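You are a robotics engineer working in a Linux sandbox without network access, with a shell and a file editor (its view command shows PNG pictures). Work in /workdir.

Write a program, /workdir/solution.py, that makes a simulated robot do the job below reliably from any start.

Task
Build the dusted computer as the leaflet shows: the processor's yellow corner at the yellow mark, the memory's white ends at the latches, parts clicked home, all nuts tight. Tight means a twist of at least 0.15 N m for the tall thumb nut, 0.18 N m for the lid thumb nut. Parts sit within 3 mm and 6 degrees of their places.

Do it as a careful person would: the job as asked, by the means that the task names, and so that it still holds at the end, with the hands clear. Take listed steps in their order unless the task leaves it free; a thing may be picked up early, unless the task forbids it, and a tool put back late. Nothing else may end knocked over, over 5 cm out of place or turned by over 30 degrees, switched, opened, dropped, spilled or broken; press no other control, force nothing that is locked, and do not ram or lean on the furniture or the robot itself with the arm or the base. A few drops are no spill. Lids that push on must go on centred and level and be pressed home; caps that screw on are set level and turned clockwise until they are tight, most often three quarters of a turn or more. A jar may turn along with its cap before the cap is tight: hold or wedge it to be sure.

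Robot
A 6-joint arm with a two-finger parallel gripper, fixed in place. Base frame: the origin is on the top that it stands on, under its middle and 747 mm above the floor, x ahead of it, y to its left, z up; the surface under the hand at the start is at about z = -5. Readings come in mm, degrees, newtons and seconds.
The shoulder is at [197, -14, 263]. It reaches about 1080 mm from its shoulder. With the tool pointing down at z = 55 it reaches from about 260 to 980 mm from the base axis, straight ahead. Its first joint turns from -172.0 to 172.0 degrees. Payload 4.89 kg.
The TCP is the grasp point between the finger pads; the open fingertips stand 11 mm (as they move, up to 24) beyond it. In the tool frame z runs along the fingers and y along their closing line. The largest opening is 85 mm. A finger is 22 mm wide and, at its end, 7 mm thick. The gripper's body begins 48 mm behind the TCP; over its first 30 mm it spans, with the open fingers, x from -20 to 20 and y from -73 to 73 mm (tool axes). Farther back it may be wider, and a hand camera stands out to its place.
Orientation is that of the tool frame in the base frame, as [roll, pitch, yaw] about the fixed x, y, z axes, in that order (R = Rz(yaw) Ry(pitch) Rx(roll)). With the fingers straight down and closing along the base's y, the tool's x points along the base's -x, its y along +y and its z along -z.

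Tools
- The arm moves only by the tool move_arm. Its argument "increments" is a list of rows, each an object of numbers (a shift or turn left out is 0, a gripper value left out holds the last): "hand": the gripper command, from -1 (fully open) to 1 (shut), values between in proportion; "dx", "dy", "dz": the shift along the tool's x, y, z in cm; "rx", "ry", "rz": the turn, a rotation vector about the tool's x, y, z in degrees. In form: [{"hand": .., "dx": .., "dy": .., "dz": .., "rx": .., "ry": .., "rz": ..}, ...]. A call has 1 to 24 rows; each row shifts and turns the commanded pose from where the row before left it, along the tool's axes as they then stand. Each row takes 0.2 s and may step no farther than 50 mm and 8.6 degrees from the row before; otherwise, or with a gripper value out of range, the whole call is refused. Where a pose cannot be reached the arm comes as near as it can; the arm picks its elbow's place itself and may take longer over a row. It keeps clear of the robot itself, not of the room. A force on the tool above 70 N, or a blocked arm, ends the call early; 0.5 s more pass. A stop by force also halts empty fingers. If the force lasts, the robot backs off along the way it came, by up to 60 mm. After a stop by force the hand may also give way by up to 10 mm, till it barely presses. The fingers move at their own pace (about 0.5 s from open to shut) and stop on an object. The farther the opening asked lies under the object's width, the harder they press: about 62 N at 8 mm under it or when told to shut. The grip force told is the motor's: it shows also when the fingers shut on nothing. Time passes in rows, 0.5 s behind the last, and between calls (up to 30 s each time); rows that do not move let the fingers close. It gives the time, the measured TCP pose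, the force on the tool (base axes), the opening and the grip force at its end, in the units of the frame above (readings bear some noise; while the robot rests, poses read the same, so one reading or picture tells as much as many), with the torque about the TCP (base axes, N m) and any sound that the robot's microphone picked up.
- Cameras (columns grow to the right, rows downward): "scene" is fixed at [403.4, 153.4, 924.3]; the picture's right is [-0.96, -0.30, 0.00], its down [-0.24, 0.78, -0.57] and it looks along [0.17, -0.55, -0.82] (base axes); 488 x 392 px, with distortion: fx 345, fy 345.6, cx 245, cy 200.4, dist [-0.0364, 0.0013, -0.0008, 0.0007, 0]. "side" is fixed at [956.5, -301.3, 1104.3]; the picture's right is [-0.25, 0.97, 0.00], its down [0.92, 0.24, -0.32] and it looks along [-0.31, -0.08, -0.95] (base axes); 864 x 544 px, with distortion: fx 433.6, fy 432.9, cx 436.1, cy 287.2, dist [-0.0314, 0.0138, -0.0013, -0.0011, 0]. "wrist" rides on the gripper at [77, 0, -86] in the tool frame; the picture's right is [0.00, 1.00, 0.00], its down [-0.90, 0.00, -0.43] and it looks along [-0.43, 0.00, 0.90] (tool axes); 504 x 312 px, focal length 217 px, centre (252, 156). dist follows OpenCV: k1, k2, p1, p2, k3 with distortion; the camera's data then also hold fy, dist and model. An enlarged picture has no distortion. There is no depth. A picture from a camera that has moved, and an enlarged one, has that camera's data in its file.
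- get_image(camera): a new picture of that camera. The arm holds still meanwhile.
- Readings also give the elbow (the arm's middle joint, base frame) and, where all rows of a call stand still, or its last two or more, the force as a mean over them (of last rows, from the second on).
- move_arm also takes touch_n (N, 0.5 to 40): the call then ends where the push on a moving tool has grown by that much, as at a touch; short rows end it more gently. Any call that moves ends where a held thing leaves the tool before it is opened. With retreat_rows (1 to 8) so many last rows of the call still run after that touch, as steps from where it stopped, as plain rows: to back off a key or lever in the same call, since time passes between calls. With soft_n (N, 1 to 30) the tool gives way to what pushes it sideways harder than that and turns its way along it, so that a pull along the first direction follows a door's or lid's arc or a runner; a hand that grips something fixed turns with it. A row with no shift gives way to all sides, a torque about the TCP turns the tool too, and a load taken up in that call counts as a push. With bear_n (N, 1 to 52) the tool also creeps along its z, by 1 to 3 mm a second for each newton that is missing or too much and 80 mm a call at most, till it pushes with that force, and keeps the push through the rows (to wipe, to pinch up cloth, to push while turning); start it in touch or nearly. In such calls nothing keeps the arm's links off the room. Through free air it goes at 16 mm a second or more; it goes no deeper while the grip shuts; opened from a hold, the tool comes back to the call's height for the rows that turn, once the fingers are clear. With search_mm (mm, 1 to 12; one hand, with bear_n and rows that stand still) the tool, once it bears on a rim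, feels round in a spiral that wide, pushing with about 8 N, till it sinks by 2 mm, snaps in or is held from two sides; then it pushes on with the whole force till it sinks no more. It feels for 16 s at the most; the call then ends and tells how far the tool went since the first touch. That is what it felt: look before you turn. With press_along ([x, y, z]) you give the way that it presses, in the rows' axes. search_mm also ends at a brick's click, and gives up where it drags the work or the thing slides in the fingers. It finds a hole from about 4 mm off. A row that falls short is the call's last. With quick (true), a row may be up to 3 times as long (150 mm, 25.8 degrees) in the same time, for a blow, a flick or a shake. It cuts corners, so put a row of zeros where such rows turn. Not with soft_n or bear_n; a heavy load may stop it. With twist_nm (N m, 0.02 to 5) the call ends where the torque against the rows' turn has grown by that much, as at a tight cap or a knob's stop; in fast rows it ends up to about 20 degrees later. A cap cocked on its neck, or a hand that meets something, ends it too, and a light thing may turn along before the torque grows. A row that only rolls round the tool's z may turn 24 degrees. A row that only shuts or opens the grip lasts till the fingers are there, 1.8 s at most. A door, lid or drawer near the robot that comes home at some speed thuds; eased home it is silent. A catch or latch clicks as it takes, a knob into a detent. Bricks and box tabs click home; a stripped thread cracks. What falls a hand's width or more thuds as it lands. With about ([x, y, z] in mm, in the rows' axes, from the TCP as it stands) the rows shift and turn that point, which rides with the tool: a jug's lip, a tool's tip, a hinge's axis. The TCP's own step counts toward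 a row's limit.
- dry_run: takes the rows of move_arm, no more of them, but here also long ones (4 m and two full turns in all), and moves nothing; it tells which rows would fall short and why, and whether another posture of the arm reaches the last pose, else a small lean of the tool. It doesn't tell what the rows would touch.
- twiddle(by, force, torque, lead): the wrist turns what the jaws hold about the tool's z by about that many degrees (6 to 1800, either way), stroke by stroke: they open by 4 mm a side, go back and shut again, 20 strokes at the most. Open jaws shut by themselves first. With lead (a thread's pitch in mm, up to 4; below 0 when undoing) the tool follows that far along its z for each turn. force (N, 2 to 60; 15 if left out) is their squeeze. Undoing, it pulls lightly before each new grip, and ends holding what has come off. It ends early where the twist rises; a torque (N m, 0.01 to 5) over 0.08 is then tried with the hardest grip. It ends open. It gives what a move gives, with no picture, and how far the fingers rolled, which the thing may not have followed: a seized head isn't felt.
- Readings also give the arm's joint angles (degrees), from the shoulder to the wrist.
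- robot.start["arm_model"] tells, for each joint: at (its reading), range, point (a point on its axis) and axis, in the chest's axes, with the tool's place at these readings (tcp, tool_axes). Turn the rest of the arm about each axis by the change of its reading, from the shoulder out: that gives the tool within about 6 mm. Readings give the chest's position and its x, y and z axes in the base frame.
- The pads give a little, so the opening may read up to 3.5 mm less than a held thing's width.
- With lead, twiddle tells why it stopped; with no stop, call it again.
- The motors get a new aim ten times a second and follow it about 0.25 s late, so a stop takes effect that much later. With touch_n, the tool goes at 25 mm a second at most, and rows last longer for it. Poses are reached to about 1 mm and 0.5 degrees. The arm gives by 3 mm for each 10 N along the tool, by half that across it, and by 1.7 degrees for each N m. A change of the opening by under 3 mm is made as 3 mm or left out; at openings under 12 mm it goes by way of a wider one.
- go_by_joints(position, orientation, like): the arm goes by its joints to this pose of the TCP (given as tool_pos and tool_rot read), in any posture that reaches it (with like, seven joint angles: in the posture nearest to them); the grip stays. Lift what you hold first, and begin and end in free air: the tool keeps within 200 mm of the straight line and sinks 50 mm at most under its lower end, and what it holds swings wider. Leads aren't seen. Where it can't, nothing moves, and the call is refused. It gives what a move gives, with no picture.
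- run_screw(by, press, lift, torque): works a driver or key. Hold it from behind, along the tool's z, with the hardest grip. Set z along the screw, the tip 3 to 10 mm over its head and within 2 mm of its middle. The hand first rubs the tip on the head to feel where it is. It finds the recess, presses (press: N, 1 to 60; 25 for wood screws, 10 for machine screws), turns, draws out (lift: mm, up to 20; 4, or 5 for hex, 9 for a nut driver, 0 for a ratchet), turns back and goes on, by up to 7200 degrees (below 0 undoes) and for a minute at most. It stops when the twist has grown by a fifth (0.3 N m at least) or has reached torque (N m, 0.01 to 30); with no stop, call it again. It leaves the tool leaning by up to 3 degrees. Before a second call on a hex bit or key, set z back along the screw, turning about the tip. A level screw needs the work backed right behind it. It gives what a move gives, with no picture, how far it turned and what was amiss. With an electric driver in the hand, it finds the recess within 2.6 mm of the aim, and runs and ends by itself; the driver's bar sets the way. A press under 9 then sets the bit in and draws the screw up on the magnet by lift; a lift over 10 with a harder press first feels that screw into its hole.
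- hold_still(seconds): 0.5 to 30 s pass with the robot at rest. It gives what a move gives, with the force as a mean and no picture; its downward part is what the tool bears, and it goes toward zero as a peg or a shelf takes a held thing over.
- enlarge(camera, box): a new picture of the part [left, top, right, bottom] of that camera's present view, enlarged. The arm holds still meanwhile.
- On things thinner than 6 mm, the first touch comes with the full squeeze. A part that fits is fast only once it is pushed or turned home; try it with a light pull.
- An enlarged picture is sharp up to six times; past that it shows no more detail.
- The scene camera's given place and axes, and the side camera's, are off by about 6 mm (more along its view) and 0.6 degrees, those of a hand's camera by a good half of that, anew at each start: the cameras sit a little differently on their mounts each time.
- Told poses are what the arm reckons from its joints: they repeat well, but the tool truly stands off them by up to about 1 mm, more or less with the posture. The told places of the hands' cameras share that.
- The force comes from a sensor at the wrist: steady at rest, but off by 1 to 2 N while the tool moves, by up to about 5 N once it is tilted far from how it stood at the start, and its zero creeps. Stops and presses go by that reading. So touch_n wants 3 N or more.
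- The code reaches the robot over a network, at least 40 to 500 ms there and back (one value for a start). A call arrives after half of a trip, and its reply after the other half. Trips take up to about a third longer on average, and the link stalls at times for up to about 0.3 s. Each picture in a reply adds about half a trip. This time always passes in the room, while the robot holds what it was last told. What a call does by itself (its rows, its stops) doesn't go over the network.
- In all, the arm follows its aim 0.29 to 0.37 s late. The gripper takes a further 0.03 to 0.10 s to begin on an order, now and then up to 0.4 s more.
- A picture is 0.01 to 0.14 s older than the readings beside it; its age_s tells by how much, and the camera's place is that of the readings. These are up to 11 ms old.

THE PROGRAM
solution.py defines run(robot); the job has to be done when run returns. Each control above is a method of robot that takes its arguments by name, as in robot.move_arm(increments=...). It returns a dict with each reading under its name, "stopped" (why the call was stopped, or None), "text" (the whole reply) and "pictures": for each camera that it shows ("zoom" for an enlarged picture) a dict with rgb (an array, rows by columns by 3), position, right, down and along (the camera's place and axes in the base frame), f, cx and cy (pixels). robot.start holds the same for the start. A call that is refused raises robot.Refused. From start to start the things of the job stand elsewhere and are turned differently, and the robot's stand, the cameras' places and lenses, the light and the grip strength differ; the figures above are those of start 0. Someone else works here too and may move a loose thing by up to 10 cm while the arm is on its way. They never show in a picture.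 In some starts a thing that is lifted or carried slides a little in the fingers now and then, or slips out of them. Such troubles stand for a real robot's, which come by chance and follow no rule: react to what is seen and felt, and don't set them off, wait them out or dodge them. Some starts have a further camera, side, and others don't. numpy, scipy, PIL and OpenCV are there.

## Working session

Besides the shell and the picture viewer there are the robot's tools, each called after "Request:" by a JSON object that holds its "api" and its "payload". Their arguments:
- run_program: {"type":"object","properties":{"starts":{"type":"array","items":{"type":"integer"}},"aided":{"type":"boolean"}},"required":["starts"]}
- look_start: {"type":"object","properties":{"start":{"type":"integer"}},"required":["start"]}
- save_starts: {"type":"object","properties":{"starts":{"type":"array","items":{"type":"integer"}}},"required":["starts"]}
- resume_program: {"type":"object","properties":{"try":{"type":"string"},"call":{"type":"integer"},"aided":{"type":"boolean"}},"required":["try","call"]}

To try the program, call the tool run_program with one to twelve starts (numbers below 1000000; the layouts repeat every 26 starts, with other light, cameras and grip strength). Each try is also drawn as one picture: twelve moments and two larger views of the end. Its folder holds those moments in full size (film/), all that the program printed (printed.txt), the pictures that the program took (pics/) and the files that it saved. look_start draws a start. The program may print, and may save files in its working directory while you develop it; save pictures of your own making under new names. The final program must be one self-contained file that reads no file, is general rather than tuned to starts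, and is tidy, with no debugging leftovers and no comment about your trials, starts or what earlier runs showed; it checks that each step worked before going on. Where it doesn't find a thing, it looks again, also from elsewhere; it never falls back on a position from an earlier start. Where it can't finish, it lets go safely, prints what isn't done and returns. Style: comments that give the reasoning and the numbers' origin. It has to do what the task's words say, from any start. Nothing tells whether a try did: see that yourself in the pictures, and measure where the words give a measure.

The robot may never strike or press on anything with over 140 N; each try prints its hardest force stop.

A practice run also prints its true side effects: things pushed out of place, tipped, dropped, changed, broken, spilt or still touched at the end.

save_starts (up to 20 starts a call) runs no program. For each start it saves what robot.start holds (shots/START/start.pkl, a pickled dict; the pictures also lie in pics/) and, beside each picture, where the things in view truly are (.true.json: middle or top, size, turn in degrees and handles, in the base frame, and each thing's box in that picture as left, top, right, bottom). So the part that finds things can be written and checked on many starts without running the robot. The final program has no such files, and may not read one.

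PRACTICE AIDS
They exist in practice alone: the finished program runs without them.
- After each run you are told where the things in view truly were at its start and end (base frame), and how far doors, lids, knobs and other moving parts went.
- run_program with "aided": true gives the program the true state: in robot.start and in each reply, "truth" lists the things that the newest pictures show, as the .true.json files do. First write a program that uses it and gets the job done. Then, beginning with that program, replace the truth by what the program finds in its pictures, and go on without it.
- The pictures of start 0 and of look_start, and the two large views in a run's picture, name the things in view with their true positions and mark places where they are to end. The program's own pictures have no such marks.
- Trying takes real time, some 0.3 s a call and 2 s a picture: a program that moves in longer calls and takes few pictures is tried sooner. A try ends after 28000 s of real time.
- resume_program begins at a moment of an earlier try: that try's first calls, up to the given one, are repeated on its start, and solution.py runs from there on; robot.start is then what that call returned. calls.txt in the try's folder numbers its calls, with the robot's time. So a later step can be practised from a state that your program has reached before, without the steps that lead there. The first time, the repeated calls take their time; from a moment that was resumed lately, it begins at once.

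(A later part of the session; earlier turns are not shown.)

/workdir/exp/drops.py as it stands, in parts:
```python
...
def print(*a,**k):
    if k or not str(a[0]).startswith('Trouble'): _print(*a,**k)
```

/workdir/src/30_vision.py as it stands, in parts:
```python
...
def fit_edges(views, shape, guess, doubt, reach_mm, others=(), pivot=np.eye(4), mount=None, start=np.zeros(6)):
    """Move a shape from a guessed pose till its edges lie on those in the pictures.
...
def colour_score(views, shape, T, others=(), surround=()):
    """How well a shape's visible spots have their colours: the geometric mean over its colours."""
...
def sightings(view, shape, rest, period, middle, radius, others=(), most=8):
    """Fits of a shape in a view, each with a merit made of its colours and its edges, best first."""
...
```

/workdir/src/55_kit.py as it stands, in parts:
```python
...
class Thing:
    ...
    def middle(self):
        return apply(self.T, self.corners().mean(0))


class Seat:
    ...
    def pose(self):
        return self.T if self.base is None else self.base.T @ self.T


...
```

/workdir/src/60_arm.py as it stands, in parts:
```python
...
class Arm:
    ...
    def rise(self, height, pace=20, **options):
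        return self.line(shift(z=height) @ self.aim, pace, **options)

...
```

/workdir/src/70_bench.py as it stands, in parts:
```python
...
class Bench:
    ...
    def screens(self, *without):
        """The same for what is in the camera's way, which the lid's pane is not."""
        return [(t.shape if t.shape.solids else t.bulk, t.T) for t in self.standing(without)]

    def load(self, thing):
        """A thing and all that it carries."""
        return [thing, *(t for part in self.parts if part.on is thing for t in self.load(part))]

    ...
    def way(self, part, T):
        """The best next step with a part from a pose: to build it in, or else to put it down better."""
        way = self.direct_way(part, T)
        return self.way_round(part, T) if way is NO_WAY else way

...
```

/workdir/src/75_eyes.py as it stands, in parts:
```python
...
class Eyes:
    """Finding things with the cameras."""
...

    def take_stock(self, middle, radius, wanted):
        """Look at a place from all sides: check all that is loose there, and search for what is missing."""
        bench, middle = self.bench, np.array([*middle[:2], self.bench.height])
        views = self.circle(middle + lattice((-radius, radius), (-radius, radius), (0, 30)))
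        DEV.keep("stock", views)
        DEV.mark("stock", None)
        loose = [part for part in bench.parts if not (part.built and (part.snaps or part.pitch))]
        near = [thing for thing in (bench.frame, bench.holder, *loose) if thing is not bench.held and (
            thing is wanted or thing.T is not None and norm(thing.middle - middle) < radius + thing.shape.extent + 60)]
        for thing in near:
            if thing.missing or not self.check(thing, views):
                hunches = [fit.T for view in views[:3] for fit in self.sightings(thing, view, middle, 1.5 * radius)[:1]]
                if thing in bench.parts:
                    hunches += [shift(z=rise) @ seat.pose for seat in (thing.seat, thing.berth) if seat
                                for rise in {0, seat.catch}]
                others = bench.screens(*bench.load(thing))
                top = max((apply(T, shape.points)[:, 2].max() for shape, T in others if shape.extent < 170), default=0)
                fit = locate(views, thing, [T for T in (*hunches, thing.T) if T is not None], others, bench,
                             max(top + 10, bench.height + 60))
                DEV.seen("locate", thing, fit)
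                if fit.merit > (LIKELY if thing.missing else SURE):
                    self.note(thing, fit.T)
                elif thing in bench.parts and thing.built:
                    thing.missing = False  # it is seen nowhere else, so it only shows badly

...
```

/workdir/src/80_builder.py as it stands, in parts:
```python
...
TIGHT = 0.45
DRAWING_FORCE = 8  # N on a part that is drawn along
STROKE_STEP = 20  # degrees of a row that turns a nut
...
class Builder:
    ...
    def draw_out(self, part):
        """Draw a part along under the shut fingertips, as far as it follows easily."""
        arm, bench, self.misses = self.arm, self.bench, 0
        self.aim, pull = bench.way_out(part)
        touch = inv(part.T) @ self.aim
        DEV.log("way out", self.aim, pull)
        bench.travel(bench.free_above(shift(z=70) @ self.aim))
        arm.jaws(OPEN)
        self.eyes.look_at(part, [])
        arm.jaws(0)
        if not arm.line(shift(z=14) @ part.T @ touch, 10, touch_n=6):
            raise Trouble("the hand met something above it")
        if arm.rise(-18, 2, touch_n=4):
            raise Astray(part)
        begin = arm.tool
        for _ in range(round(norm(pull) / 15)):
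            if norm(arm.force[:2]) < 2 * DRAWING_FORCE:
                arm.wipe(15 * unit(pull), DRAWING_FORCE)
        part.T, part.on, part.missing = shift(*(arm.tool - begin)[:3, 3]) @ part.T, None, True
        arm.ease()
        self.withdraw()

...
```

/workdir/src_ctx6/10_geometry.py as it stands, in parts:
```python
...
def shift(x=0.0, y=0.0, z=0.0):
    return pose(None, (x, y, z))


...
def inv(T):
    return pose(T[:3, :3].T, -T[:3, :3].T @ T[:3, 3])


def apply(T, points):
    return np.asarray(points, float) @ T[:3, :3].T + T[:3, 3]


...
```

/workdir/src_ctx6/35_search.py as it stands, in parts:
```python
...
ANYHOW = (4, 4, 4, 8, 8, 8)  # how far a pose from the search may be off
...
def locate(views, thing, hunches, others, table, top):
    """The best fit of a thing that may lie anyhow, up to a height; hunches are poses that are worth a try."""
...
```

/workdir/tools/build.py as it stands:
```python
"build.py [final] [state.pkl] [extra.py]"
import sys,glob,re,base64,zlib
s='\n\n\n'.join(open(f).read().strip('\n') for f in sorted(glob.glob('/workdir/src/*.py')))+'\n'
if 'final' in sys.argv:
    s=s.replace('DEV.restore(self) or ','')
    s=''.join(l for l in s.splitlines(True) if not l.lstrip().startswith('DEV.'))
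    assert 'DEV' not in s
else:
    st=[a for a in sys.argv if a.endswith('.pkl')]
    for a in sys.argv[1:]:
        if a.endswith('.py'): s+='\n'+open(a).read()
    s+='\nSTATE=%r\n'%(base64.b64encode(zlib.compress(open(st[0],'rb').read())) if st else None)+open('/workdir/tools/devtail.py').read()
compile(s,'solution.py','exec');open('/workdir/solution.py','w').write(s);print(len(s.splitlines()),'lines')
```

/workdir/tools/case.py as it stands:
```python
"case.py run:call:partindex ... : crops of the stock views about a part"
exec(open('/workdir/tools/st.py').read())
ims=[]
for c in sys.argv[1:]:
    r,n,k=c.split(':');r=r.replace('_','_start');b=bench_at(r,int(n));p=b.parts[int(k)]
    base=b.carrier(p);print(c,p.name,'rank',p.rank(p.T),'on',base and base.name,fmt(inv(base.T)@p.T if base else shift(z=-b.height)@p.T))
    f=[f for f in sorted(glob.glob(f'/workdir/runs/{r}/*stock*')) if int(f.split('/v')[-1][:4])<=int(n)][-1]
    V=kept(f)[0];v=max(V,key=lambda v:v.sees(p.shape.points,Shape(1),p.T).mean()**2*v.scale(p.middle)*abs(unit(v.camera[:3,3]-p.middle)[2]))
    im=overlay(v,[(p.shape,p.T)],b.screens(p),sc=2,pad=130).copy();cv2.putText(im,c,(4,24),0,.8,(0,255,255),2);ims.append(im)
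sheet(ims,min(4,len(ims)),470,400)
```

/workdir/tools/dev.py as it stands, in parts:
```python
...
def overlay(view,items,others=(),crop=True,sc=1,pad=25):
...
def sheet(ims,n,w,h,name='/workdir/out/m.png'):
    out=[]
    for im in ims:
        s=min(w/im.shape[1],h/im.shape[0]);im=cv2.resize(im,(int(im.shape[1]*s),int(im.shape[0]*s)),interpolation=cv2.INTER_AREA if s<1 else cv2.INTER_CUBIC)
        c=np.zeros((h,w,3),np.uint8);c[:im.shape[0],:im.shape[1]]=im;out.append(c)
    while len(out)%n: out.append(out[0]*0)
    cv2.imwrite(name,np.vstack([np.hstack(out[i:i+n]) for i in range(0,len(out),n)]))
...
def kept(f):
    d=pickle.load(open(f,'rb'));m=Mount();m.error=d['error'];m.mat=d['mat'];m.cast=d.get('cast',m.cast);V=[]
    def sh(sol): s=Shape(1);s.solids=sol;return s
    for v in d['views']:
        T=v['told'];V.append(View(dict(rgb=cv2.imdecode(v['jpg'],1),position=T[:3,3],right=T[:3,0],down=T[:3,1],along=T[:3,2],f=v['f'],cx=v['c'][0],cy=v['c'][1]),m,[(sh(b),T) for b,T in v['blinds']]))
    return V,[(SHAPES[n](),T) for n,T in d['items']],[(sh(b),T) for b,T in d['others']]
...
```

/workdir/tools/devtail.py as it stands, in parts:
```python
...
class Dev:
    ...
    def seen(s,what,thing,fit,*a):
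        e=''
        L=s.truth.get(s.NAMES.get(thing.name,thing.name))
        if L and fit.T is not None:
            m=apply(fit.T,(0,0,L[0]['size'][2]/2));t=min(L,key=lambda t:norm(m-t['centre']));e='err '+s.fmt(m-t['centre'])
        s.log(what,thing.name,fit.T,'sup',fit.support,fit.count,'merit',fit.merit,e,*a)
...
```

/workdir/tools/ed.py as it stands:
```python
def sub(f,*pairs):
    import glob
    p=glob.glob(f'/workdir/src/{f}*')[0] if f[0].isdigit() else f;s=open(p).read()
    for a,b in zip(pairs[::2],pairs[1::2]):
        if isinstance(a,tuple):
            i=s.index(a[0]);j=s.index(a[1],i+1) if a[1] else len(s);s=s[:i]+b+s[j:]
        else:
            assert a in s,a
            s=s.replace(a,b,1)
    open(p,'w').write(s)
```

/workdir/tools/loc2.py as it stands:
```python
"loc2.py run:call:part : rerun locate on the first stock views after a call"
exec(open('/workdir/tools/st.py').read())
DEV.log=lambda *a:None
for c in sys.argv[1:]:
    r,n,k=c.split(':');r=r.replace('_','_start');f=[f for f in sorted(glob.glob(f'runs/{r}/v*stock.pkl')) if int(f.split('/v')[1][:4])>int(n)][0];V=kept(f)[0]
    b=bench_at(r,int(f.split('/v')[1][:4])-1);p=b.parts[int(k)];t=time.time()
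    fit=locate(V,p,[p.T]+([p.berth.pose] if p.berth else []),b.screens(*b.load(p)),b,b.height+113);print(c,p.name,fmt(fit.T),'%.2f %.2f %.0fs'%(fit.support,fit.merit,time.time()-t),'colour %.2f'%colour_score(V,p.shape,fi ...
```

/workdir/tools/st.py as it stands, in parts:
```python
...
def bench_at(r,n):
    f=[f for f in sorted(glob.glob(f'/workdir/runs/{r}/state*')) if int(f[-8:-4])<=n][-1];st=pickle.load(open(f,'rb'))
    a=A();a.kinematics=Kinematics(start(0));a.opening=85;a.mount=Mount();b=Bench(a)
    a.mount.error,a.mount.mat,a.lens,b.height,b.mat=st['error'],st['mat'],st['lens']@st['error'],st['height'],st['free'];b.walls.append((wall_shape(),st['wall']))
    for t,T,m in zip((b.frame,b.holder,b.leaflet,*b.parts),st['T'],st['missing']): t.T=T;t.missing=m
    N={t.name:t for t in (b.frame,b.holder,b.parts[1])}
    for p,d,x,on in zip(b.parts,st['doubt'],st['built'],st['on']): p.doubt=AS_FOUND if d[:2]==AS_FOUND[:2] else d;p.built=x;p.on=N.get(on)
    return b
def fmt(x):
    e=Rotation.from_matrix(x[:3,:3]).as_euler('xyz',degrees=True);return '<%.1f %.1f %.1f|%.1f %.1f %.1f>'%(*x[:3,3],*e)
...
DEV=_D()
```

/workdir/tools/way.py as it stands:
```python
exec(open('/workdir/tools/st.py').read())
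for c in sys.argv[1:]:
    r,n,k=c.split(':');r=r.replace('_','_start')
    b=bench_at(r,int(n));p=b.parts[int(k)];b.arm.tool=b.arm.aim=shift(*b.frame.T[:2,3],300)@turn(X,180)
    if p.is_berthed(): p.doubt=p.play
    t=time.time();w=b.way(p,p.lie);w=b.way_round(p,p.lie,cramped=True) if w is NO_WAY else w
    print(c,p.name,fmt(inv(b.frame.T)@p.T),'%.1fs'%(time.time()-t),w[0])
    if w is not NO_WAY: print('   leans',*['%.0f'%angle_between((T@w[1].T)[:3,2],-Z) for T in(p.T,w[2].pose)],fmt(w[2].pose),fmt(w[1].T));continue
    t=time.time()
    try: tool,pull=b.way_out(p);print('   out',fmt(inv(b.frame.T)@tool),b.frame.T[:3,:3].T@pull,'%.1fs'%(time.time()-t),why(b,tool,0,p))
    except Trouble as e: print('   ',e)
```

Request:
{"api": "run_program", "payload": {"starts": [1,4,5,24,10,12], "aided": true}}

```text
start 1: the program ran to its end; ended at 807 s after 759 calls; force stops 0; side effects: none; picture: runs/031_start1/film.png
truly, at the start (base frame, mm): computer frame middle [760.0, -185.0, 42.0], turned 177.0 degrees; processor middle [391.0, -305.0, 18.0], turned -175.0 degrees; heat sink middle [1056.0, 8.0, 6.0], turned 89.0 degrees; window lid middle [1083.0, -194.0, 4.0], turned 111.0 degrees; tall thumb nut middle [564.0, -37.0, 1.0], turned 131.0 degrees; tall thumb nut middle [570.0, -128.0, 1.0], turned 151.0 degrees; cooling fan middle [877.0, -11.0, -3.0], turned -80.0 degrees; memory stick middle [581.0, -248.0, 10.0], turned -175.0 degrees; memory stick middle [541.0, -252.0, 10.0], turned -175.0 degrees; network card middle [446.0, -260.0, 18.0], turned 95.0 degrees; power module middle [427.0, -64.0, -4.0], turned -100.0 degrees; solid state drive middle [497.0, -256.0, 28.0], turned -175.0 degrees; lid thumb nut middle [508.0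, -14.0, -2.0], turned -172.0 degrees; lid thumb nut middle [433.0, -141.0, -2.0], turned 132.0 degrees; parts holder middle [477.0, -257.0, 3.0], turned -175.0 degrees
truly, at the end (base frame, mm): computer frame middle [760.0, -185.0, 42.0], turned 177.0 degrees; processor middle [799.0, -205.0, 14.0], turned 177.0 degrees; heat sink middle [1056.0, 8.0, 6.0], turned 89.0 degrees; window lid middle [1066.0, -202.0, 4.0], turned 105.0 degrees; tall thumb nut middle [564.0, -37.0, 1.0], turned 131.0 degrees; tall thumb nut middle [570.0, -128.0, 1.0], turned 151.0 degrees; cooling fan middle [877.0, -11.0, -3.0], turned -80.0 degrees; memory stick middle [581.0, -248.0, 10.0], turned -175.0 degrees; memory stick middle [541.0, -252.0, 10.0], turned -175.0 degrees; network card middle [446.0, -260.0, 18.0], turned 95.0 degrees; power module middle [427.0, -64.0, -4.0], turned -100.0 degrees; solid state drive middle [497.0, -256.0, 28.0], turned -175.0 degrees; lid thumb nut middle [508.0, -14.0, -2.0], turned -172.0 degrees; lid thumb nut middle [433.0, -141.0, -2.0], turned 132.0 degrees; leaflet middle [766.0, -522.0, 123.0], turned 177.0 degrees; parts holder middle [477.0, -257.0, 3.0], turned -175.0 degrees
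lid (18.291448194334066, 5.710635790774524)
Trouble with the processor: it slipped out of the fingers.
Trouble with the processor: it slipped out of the fingers.
Trouble with the processor: the fingers met something beside it.
Trouble with the processor: the fingers met something beside it.
Trouble with the processor: the fingers met something beside it.
Stopped, because cpu done. Not done: heat sink, tall nut, tall nut, fan, memory stick, memory stick, network card, power module, drive, lid, lid nut, lid nut.

start 4: the program ran to its end; ended at 605 s after 473 calls; force stops 0; side effects: none; picture: runs/031_start4/film.png
truly, at the start (base frame, mm): computer frame middle [719.0, -303.0, 51.0], turned 5.0 degrees; processor middle [327.0, -392.0, 26.0], turned 173.0 degrees; heat sink middle [1037.0, -166.0, 14.0], turned -118.0 degrees; window lid middle [1031.0, -365.0, 13.0], turned -173.0 degrees; tall thumb nut middle [499.0, -193.0, 10.0], turned -66.0 degrees; tall thumb nut middle [354.0, -205.0, 10.0], turned 84.0 degrees; cooling fan middle [888.0, -123.0, 6.0], turned 170.0 degrees; memory stick middle [525.0, -377.0, 19.0], turned 173.0 degrees; memory stick middle [485.0, -371.0, 19.0], turned 173.0 degrees; network card middle [391.0, -359.0, 27.0], turned 83.0 degrees; power module middle [466.0, -90.0, 4.0], turned 125.0 degrees; solid state drive middle [441.0, -366.0, 37.0], turned 173.0 degrees; lid thumb nut middle [403.0, -205.0, 6.0], turned 88.0 degrees; lid thumb nut middle [297.0, -172.0, 6.0], turned -93.0 degrees; parts holder middle [422.0, -363.0, 11.0], turned 173.0 degrees; leaflet middle [674.0, -609.0, 132.0], turned 167.0 degrees
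truly, at the end (base frame, mm): computer frame middle [719.0, -303.0, 51.0], turned 5.0 degrees; processor middle [677.0, -289.0, 22.0], turned 6.0 degrees; heat sink middle [1037.0, -166.0, 14.0], turned -118.0 degrees; window lid middle [997.0, -338.0, 13.0], turned -179.0 degrees; tall thumb nut middle [499.0, -193.0, 10.0], turned -66.0 degrees; tall thumb nut middle [354.0, -205.0, 10.0], turned 84.0 degrees; cooling fan middle [888.0, -123.0, 6.0], turned 170.0 degrees; memory stick middle [525.0, -377.0, 19.0], turned 173.0 degrees; memory stick middle [485.0, -372.0, 19.0], turned 173.0 degrees; network card middle [395.0, -360.0, 26.0], turned 83.0 degrees; power module middle [466.0, -90.0, 4.0], turned 125.0 degrees; solid state drive middle [441.0, -366.0, 37.0], turned 173.0 degrees; lid thumb nut middle [403.0, -205.0, 6.0], turned 88.0 degrees; lid thumb nut middle [297.0, -172.0, 6.0], turned -93.0 degrees; leaflet middle [674.0, -609.0, 132.0], turned 167.0 degrees; parts holder middle [422.0, -364.0, 11.0], turned 173.0 degrees
lid (42.388771729079004, 5.722645377287493)
Trouble with the processor: it slipped out of the fingers.
Trouble with the processor: it slipped out of the fingers.
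Stopped, because cpu done. Not done: heat sink, tall nut, tall nut, fan, memory stick, memory stick, network card, power module, drive, lid, lid nut, lid nut.

start 5: the program ran to its end; ended at 939 s after 541 calls; force stops 0; side effects: none; picture: runs/031_start5/film.png
truly, at the start (base frame, mm): computer frame middle [805.0, 0.0, 47.0], turned -96.0 degrees; processor middle [339.0, -176.0, 22.0], turned 179.0 degrees; heat sink middle [1008.0, 48.0, 10.0], turned 66.0 degrees; window lid middle [1077.0, -151.0, 9.0], turned 173.0 degrees; tall thumb nut middle [659.0, 55.0, 6.0], turned -46.0 degrees; tall thumb nut middle [539.0, 119.0, 6.0], turned 167.0 degrees; cooling fan middle [726.0, -233.0, 2.0], turned -66.0 degrees; memory stick middle [533.0, -138.0, 15.0], turned 179.0 degrees; memory stick middle [493.0, -138.0, 15.0], turned 179.0 degrees; network card middle [398.0, -137.0, 23.0], turned 89.0 degrees; power module middle [635.0, -92.0, 1.0], turned -71.0 degrees; solid state drive middle [449.0, -137.0, 33.0], turned 179.0 degrees; lid thumb nut middle [529.0, 28.0, 3.0], turned 68.0 degrees; lid thumb nut middle [403.0, 84.0, 3.0], turned 36.0 degrees; parts holder middle [429.0, -137.0, 8.0], turned 179.0 degrees; leaflet middle [814.0, -408.0, 128.0], turned 171.0 degrees
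truly, at the end (base frame, mm): computer frame middle [805.0, 0.0, 47.0], turned -96.0 degrees; processor middle [819.0, 33.0, 20.0], turned -69.0 degrees; heat sink middle [1008.0, 48.0, 10.0], turned 66.0 degrees; window lid middle [1060.0, -138.0, 9.0], turned 173.0 degrees; tall thumb nut middle [659.0, 55.0, 6.0], turned -46.0 degrees; tall thumb nut middle [539.0, 119.0, 6.0], turned 167.0 degrees; cooling fan middle [726.0, -233.0, 2.0], turned -66.0 degrees; memory stick middle [533.0, -138.0, 15.0], turned 179.0 degrees; memory stick middle [493.0, -138.0, 15.0], turned 179.0 degrees; network card middle [398.0, -137.0, 23.0], turned 89.0 degrees; power module middle [635.0, -92.0, 1.0], turned -71.0 degrees; solid state drive middle [449.0, -137.0, 33.0], turned 179.0 degrees; lid thumb nut middle [529.0, 28.0, 3.0], turned 68.0 degrees; lid thumb nut middle [403.0, 84.0, 3.0], turned 36.0 degrees; leaflet middle [814.0, -408.0, 128.0], turned 171.0 degrees
lid (21.100562503858978, 0.2871905711630856)
Trouble with the processor: it slipped out of the fingers.
Trouble with the processor: it slipped out of the fingers.
Stopped, because the processor is nowhere to be seen. Not done: processor, heat sink, tall nut, tall nut, fan, memory stick, memory stick, network card, power module, drive, lid, lid nut, lid nut.

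start 24: the program ran to its end; ended at 520 s after 444 calls; force stops 0; side effects: none; picture: runs/031_start24/film.png
truly, at the start (base frame, mm): computer frame middle [358.0, -487.0, 50.0], turned -168.0 degrees; processor middle [288.0, -75.0, 25.0], turned 89.0 degrees; heat sink middle [554.0, -781.0, 13.0], turned -21.0 degrees; window lid middle [335.0, -878.0, 12.0], turned 25.0 degrees; tall thumb nut middle [498.0, -319.0, 9.0], turned 146.0 degrees; tall thumb nut middle [466.0, -243.0, 9.0], turned -29.0 degrees; cooling fan middle [516.0, -646.0, 5.0], turned 10.0 degrees; memory stick middle [325.0, -270.0, 18.0], turned 89.0 degrees; memory stick middle [325.0, -230.0, 18.0], turned 89.0 degrees; network card middle [327.0, -134.0, 26.0], turned -1.0 degrees; power module middle [532.0, -262.0, 3.0], turned 20.0 degrees; solid state drive middle [326.0, -186.0, 36.0], turned 89.0 degrees; lid thumb nut middle [501.0, -66.0, 5.0], turned 105.0 degrees; lid thumb nut middle [522.0, -129.0, 5.0], turned -149.0 degrees
truly, at the end (base frame, mm): computer frame middle [358.0, -487.0, 50.0], turned -168.0 degrees; processor middle [401.0, -497.0, 21.0], turned -168.0 degrees; heat sink middle [554.0, -781.0, 13.0], turned -21.0 degrees; window lid middle [342.0, -864.0, 12.0], turned 21.0 degrees; tall thumb nut middle [500.0, -316.0, 8.0], turned 85.0 degrees; tall thumb nut middle [468.0, -240.0, 8.0], turned 32.0 degrees; cooling fan middle [516.0, -646.0, 5.0], turned 10.0 degrees; memory stick middle [325.0, -270.0, 18.0], turned 89.0 degrees; memory stick middle [325.0, -230.0, 18.0], turned 89.0 degrees; network card middle [327.0, -134.0, 26.0], turned -1.0 degrees; power module middle [532.0, -262.0, 3.0], turned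 20.0 degrees; solid state drive middle [326.0, -186.0, 36.0], turned 89.0 degrees; lid thumb nut middle [501.0, -66.0, 5.0], turned 105.0 degrees; lid thumb nut middle [522.0, -129.0, 5.0], turned -149.0 degrees; parts holder middle [327.0, -166.0, 10.0], turned 89.0 degrees
lid (16.203158983424608, 3.7173833712751136)
Trouble with the processor: it slipped out of the fingers.
Trouble with the processor: it slipped out of the fingers.
Stopped, because cpu done. Not done: heat sink, tall nut, tall nut, fan, memory stick, memory stick, network card, power module, drive, lid, lid nut, lid nut.

start 10: the program ran to its end; ended at 648 s after 502 calls; force stops 0; side effects: none; picture: runs/031_start10/film.png
truly, at the start (base frame, mm): computer frame middle [771.0, -91.0, 51.0], turned -97.0 degrees; processor middle [383.0, -112.0, 26.0], turned -178.0 degrees; heat sink middle [1080.0, 62.0, 14.0], turned -69.0 degrees; window lid middle [1088.0, -98.0, 13.0], turned 180.0 degrees; tall thumb nut middle [597.0, 65.0, 9.0], turned 10.0 degrees; tall thumb nut middle [625.0, 113.0, 9.0], turned -5.0 degrees; cooling fan middle [837.0, 114.0, 6.0], turned -76.0 degrees; memory stick middle [575.0, -65.0, 19.0], turned -178.0 degrees; memory stick middle [535.0, -66.0, 19.0], turned -178.0 degrees; network card middle [440.0, -70.0, 27.0], turned 92.0 degrees; power module middle [296.0, -179.0, 4.0], turned 64.0 degrees; solid state drive middle [491.0, -68.0, 37.0], turned -178.0 degrees; lid thumb nut middle [508.0, 128.0, 6.0], turned -109.0 degrees; lid thumb nut middle [319.0, 75.0, 6.0], turned -38.0 degrees; parts holder middle [471.0, -69.0, 11.0], turned -178.0 degrees
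truly, at the end (base frame, mm): computer frame middle [771.0, -91.0, 51.0], turned -97.0 degrees; processor middle [801.0, -55.0, 24.0], turned -93.0 degrees; heat sink middle [1079.0, 65.0, 14.0], turned -73.0 degrees; window lid middle [1050.0, -71.0, 13.0], turned -170.0 degrees; tall thumb nut middle [597.0, 65.0, 9.0], turned 10.0 degrees; tall thumb nut middle [625.0, 113.0, 9.0], turned -5.0 degrees; cooling fan middle [837.0, 114.0, 6.0], turned -76.0 degrees; memory stick middle [575.0, -65.0, 19.0], turned -178.0 degrees; memory stick middle [535.0, -66.0, 19.0], turned -178.0 degrees; network card middle [440.0, -70.0, 27.0], turned 92.0 degrees; power module middle [296.0, -179.0, 4.0], turned 64.0 degrees; solid state drive middle [491.0, -68.0, 37.0], turned -178.0 degrees; lid thumb nut middle [508.0, 128.0, 6.0], turned -109.0 degrees; lid thumb nut middle [319.0, 75.0, 6.0], turned -38.0 degrees; leaflet middle [650.0, -391.0, 131.0], turned 177.0 degrees
lid (45.77813629897009, 10.094725053816688)
Trouble with the processor: it slipped out of the fingers.
Stopped, because the processor is nowhere to be seen. Not done: processor, heat sink, tall nut, tall nut, fan, memory stick, memory stick, network card, power module, drive, lid, lid nut, lid nut.

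start 12: the program ran to its end; ended at 347 s after 317 calls; force stops 0; side effects: none; picture: runs/031_start12/film.png
truly, at the start (base frame, mm): computer frame middle [677.0, -322.0, 46.0], turned 171.0 degrees; processor middle [280.0, -300.0, 21.0], turned 164.0 degrees; heat sink middle [697.0, -142.0, 9.0], turned -77.0 degrees; window lid middle [1007.0, -278.0, 8.0], turned 150.0 degrees; tall thumb nut middle [575.0, -117.0, 4.0], turned 80.0 degrees; tall thumb nut middle [561.0, -63.0, 4.0], turned -176.0 degrees; cooling fan middle [819.0, -93.0, 1.0], turned -99.0 degrees; memory stick middle [477.0, -314.0, 14.0], turned 164.0 degrees; memory stick middle [439.0, -303.0, 14.0], turned 164.0 degrees; network card middle [347.0, -277.0, 22.0], turned 74.0 degrees; power module middle [477.0, -93.0, -1.0], turned -61.0 degrees; solid state drive middle [396.0, -291.0, 32.0], turned 164.0 degrees; lid thumb nut middle [365.0, -38.0, 1.0], turned -81.0 degrees; lid thumb nut middle [399.0, -140.0, 1.0], turned 71.0 degrees; parts holder middle [377.0, -286.0, 6.0], turned 164.0 degrees
truly, at the end (base frame, mm): computer frame middle [677.0, -322.0, 46.0], turned 171.0 degrees; processor middle [713.0, -346.0, 17.0], turned 171.0 degrees; heat sink middle [697.0, -142.0, 9.0], turned -77.0 degrees; window lid middle [956.0, -263.0, 8.0], turned 151.0 degrees; tall thumb nut middle [575.0, -117.0, 4.0], turned 80.0 degrees; tall thumb nut middle [561.0, -63.0, 4.0], turned -176.0 degrees; cooling fan middle [819.0, -93.0, 1.0], turned -99.0 degrees; memory stick middle [477.0, -314.0, 14.0], turned 164.0 degrees; memory stick middle [439.0, -303.0, 14.0], turned 164.0 degrees; network card middle [347.0, -277.0, 22.0], turned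 74.0 degrees; power module middle [477.0, -93.0, -1.0], turned -61.0 degrees; solid state drive middle [396.0, -291.0, 32.0], turned 164.0 degrees; lid thumb nut middle [365.0, -38.0, 1.0], turned -81.0 degrees; lid thumb nut middle [399.0, -140.0, 1.0], turned 71.0 degrees; leaflet middle [691.0, -603.0, 126.0], turned 175.0 degrees; parts holder middle [377.0, -286.0, 6.0], turned 164.0 degrees
lid (52.636739415758925, 0.8596887369902539)
Trouble with the processor: it slipped out of the fingers.
Trouble with the processor: it slipped out of the fingers.
Stopped, because cpu done. Not done: heat sink, tall nut, tall nut, fan, memory stick, memory stick, network card, power module, drive, lid, lid nut, lid nut.
```

```bash
cd /workdir && for s in 1 4 5 24 10 12; do grep -h "way out" runs/031_start$s/log.txt | cut -c1-100; python3 tools/tl.py 031_start$s | tail -n +3 | cut -c1-300; done; n=$(grep -n "way out" runs/031_start1/log.txt | head -1 | cut -d: -f1); W=130 tools/tr 031_start1 $((n+4)) 0 8
```

```text
322 way out <999.6 -231.9 21.0|180.0 -20.0 -13.9> [-29.94 1.88 0.00]
655 way out <768.1 -257.9 34.9|180.0 0.0 176.4> [-5.65 -89.82 0.00]
processor@373: w D slip#93 L(.81 e1) w D slip#126 L(.77 e0) w the fingers met something beside it#153 w the fingers met something beside it#186 w the fingers met something beside it#215 w L(.82 e1) w 759 end real 780.06
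254 way out <906.3 -316.7 27.9|180.0 0.0 5.7> [-35.00 48.73 0.00]
processor@305: w D slip#88 L(.78 e2) L(networ .66 e1) w D slip#133 L(.73 e1) L(networ .65 e1) w 473 end real 780.03
104 way out <967.7 -112.0 23.1|-180.0 0.0 -95.8> [-24.33 17.55 0.00]
processor@156: w D slip#83 L(.74 e1) w D slip#119 L(.32 e67) L(.35 e86) L(frame .18 e3) L(.14 e298) L(.15 e480) L(networ .13 e91) L(holder .32 e11) L(.30 e102) L(frame .37 e2) L(.27 e96) L(heat s .83 e0) L(.26 e1449) 541 end real 1680.66
170 way out <343.1 -770.4 25.8|-180.0 0.0 -168.2> [22.35 20.01 0.00]
processor@220: w D slip#76 L(.76 e1) w D slip#110 L(.74 e1) w L(.85 e1) w 444 end real 576.18
123 way out <971.4 -31.8 27.4|-180.0 0.0 -96.4> [-59.63 6.66 0.00]
processor@176: w D slip#80 L(.36 e94) L(.37 e82) L(.10 e359) L(.14 e257) L(memory .15 e33) L(networ .14 e53) L(power  .82 e2) L(.29 e81) L(memory .54 e3) L(.24 e302) L(.10 e517) 502 end real 1289.52
102 way out <917.3 -202.0 21.8|-180.0 0.0 170.8> [-31.90 84.16 0.00]
processor@157: w D slip#72 L(.68 e2) w D slip#106 L(.54 e2) w 317 end real 625.24
326 m 1 t274 <-242.7 32.0 100.3|179.7 -19.9 169.8> F [1.8 0.6 -1.0] w 0 38.3
327 m 6 touch_n=6 t277 <-242.7 31.3 44.6|179.7 -20.0 169.8> F [2.2 0.5 -0.4] w 0 37.8
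328 m 9 touch_n=4 t280 <-243.6 31.0 29.7|179.8 -19.9 169.8> F [1.6 0.5 -0.2] w 0 38.1 row 9: TOUCH
329 m 3 bear_n=8 t281 <-230.5 31.6 29.9|180.0 -20.5 169.7> F [-3.0 1.7 7.1] w 0 40.9
330 m 3 bear_n=8 t282 <-215.3 30.5 29.6|-179.9 -20.6 169.7> F [-3.4 0.5 7.6] w 0 41.3
331 m 1 t284 <-215.1 30.5 29.5|180.0 -20.2 169.7> F [-1.4 0.3 4.3] w 0 40.9
332 m 1 t285 <-214.9 30.5 29.5|180.0 -20.1 169.7> F [0.7 -1.1 3.6] w 0 41.0
333 m 7 touch_n=5 t288 <-213.8 31.0 77.6|180.0 -20.1 169.7> F [2.1 -0.3 -2.2] w 0 38.1
334 m 1 t289 <-213.9 30.9 77.0|180.0 -20.1 169.7> F [1.5 0.1 -2.3] w 85.2 0
```

```bash
cd /workdir && cat > /tmp/c.py <<'E'
exec(open('/workdir/tools/st.py').read())
ims=[]
for r,n in (('031_start5',240),('031_start10',190)):
  f=[f for f in sorted(glob.glob(f'runs/{r}/v*stock.pkl')) if int(f.split('/v')[1][:4])>n][0];V=kept(f)[0];b=bench_at(r,int(f.split('/v')[1][:4])-1);p=b.parts[0];print(f,len(V),fmt(inv(p.seat.pose)@p.T))
  ims+=[overlay(v,[(p.shape,p.seat.pose)],b.screens(p),sc=3,pad=50) for v in V[1:6:2]]
  o=b.screens(p);g=fit_edges(V,p.shape,p.seat.pose,ANYHOW,3,o);print(fmt(inv(p.seat.pose)@g.T),g.support,colour_score(V,p.shape,g.T,o))
sheet(ims,3,450,340)
E
python3 /tmp/c.py; grep -E "round|locate|DROP" runs/031_start10/log.txt | sed -n 2,9p | cut -c1-120;  grep -E "round|locate|DROP" runs/031_start5/log.txt | awk '$1>235' | head -7 | cut -c1-120
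```

```text
runs/031_start5/v0282_stock.pkl 7 <0.0 0.5 8.8|-0.1 0.0 -0.1>
<-0.5 0.6 -2.9|-0.8 -2.3 0.2> 0.4778761061946903 0.11489014
runs/031_start10/v0243_stock.pkl 7 <0.3 -0.6 37.4|0.1 -0.0 0.3>
<1.2 0.2 0.7|9.3 -3.1 2.0> 0.4581818181818182 0.34111768
200 DROP chest axes: [[1.0, 0.0, 0.0], [0.0, 1.0,
243 round 0 1 <707.9 -58.9 15.8|179.5 -0.1 -96.3> 0.57 0.36
243 round 1 0 <750.1 -70.6 28.1|-168.3 9.1 82.8> 0.25 0.22
243 round 1 1 <724.9 -81.3 28.8|160.3 -12.1 177.4> 0.32 0.29
243 round 1 3 <727.8 -86.0 21.5|162.8 -10.4 -83.7> 0.34 0.23
243 round 1 0.30 <707.9 -58.8 15.8|179.5 -0.3 -96.3> 0.45 0.32
243 locate processor <707.9 -58.9 15.8|179.5 -0.1 -96.3> sup 0.57 766 merit 0.36 err [-93.17 -3.87 -10.74]
286 round 0 1 <723.6 -81.4 27.8|-179.8 3.2 81.6> 0.38 0.35
239 DROP chest axes: [[1.0, 0.0, 0.0], [0.0, 1.0,
282 round 0 1 <852.7 0.5 19.7|179.9 1.7 -95.7> 0.33 0.29
282 round 1 0 <767.2 8.1 27.2|-156.6 -7.8 85.5> 0.31 0.25
282 round 1 1 <760.1 8.2 18.4|-176.7 18.2 84.0> 0.40 0.31
282 round 1 3 <754.1 -26.8 21.8|158.3 -13.8 168.1> 0.43 0.25
282 round 1 0.30 <769.4 9.1 19.7|-179.3 0.5 -5.9> 0.32 0.27
282 locate processor <758.4 7.1 14.4|-171.8 22.8 83.2> sup 0.55 857 merit 0.32 err [-61.06 -26.78 -7.88]
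```

View /workdir/out/m.png

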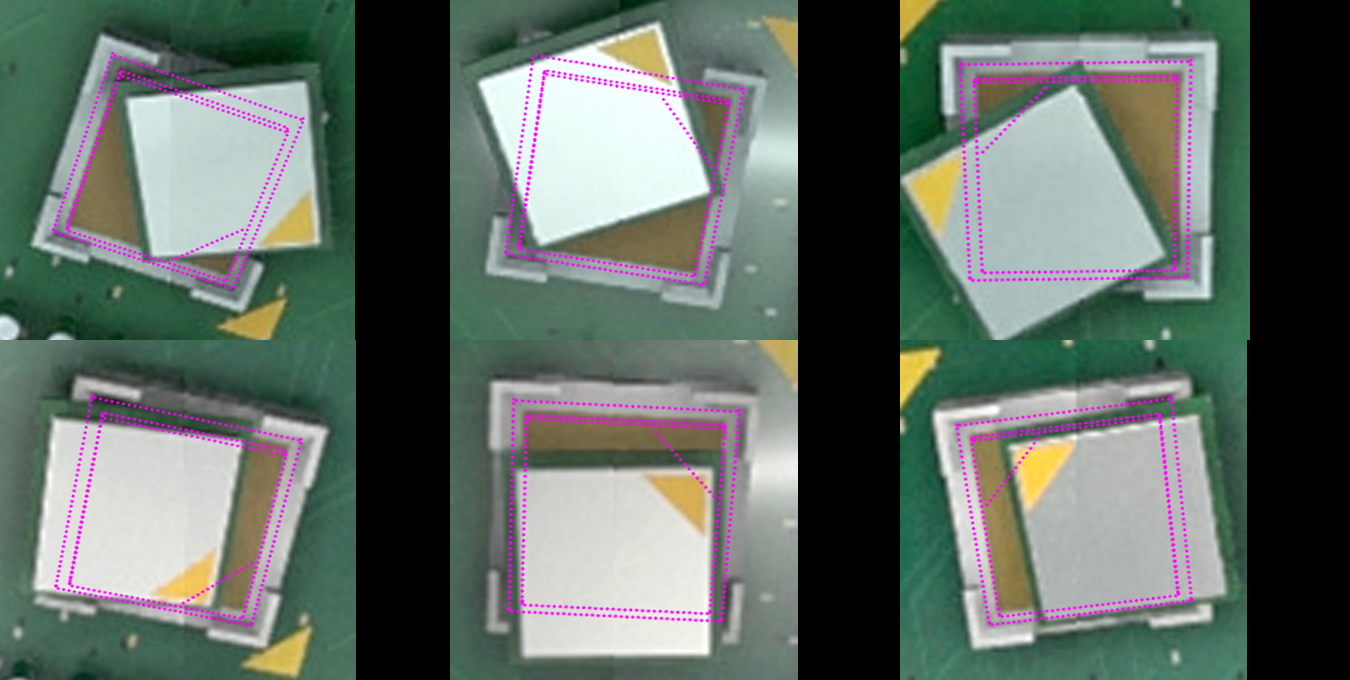

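```bash
cd /workdir && cat > /tmp/e.py <<'E'
exec(open('/workdir/tools/ed.py').read())
sub('75',("                hunches = [fit.T for view in views[:3]","                DEV.seen(\"locate\""),"                fit = self.search(thing, views, middle, radius)\n",
"    def take_stock(",'''    def search(self, thing, views, middle, radius):
        """The best fit of a thing that may lie anyhow in views of a place."""
        bench, others = self.bench, self.bench.screens(*self.bench.load(thing))
        hunches, heights = [thing.T] * (thing.T is not None), [bench.height]
        if thing in bench.parts:
            seats = [seat for seat in (thing.seat, thing.berth) if seat]
            hunches += [shift(z=rise) @ seat.pose for seat in seats for rise in {0, seat.catch}]
            # It may lie on the board or the holder, which are equally high, or on the rim of its seat.
            heights += [bench.height + 16, thing.seat.pose[2, 3] + thing.seat.depth]
        fits = [fit for view, height in itertools.product(views[:3], heights)
                for fit in self.sightings(thing, view, (*middle[:2], height), 1.5 * radius, 3)[:1]]
        hunches += [fit.T for fit in sorted(fits, key=lambda fit: -fit.merit)[:5]]
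        top = max((apply(T, shape.points)[:, 2].max() for shape, T in others if shape.extent < 170), default=0)
        return locate(views, thing, hunches, others, bench, max(top + 10, bench.height + 60))

    def take_stock(''')
sub('80',"DRAWING_FORCE = 8 ","DRAWING_FORCE = 15 ","< 2 * DRAWING_FORCE","< DRAWING_FORCE","arm.rise(-18, 2","arm.rise(-22, 2")
sub('/workdir/tools/loc2.py',"locate(V,p,[p.T]+([p.berth.pose] if p.berth else []),b.screens(*b.load(p)),b,b.height+113)","Eyes(b).search(p,V,p.middle,120)")
E
python3 /tmp/e.py; python3 tools/loc2.py 031_5:240:0 031_10:190:0; n=$(grep -n "met something beside" runs/031_start1/log.txt | head -1 | cut -d: -f1); W=170 tools/tr 031_start1 $n 9 0; python3 tools/case.py 031_1:560:0 031_24:380:0
```

```text
031_5:240:0 processor <818.2 32.9 18.3|-5.7 -1.7 -68.9> 0.77 0.65 52s colour 0.75 0.7503084135208488
031_10:190:0 processor <800.8 -54.6 22.6|5.1 -1.2 -92.9> 0.79 0.69 51s colour 0.82 0.7436466814705156
491 check lid <1065.5 -203.1 -9.5|-0.1 0.1 104.5> sup 0.9 2755 merit 0 err [-0.49 -1.09 0.49]
491 way 41.16 <4.4 0 24.7|180.0 -25.0 180.0> <-40.0 18.0 21.0|0 0 0>
492 m 6 t500 <-6.7 63.6 110.7|-179.9 -25.1 170.5> F [1.7 0.9 -1.2] w 84.8 0.1
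495 refit processor <766.9 -250.0 6.8|-0.1 0.6 166.8> sup 1.0 328 merit 1.0 err [-0.15 0.04 0.28] by [-0.11 -0.12 -0.02 -0.54 0.39 -0.04]
496 m 1 t503 <-6.6 63.6 110.6|-179.9 -25.1 170.5> F [1.8 0.8 -1.6] w 48.0 0
497 m 5 touch_n=6 t506 <-6.8 63.6 62.7|-179.9 -25.1 170.5> F [2.4 0.5 -1.7] w 48.0 0.1
500 refit processor <767.0 -249.9 6.8|-0.4 0.7 166.7> sup 0.98 672 merit 0.9 err [-0.05 0.05 0.33] by [-0.09 -0.05 0.05 -0.29 0.07 -0.08]
501 m 3 t509 <-6.8 63.4 62.5|-179.9 -25.1 170.2> F [2.0 0.9 -0.7] w 48.0 0
502 m 6 touch_n=5 t511 <-6.7 63.8 44.0|-179.8 -25.1 170.2> F [3.7 0.3 0.6] w 48.0 0.4 row 6: TOUCH
502 TROUBLE processor the fingers met something beside it
031_1:560:0 processor rank 0 on frame <-11.2 64.5 16.0|-0.4 0.6 -9.6>
031_24:380:0 processor rank 4 on None <179.5 -326.9 17.5|-70.2 0.0 90.2>
```

View /workdir/out/m.png

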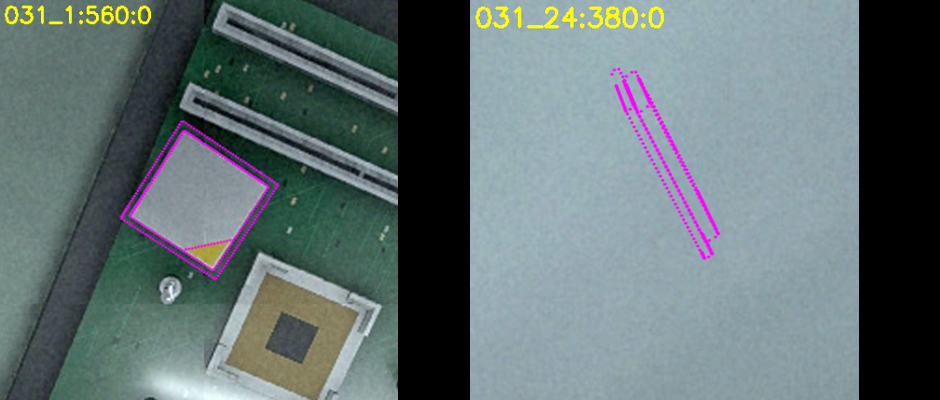

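```bash
cd /workdir
python3 tools/build.py
```

```text
2437 lines
```

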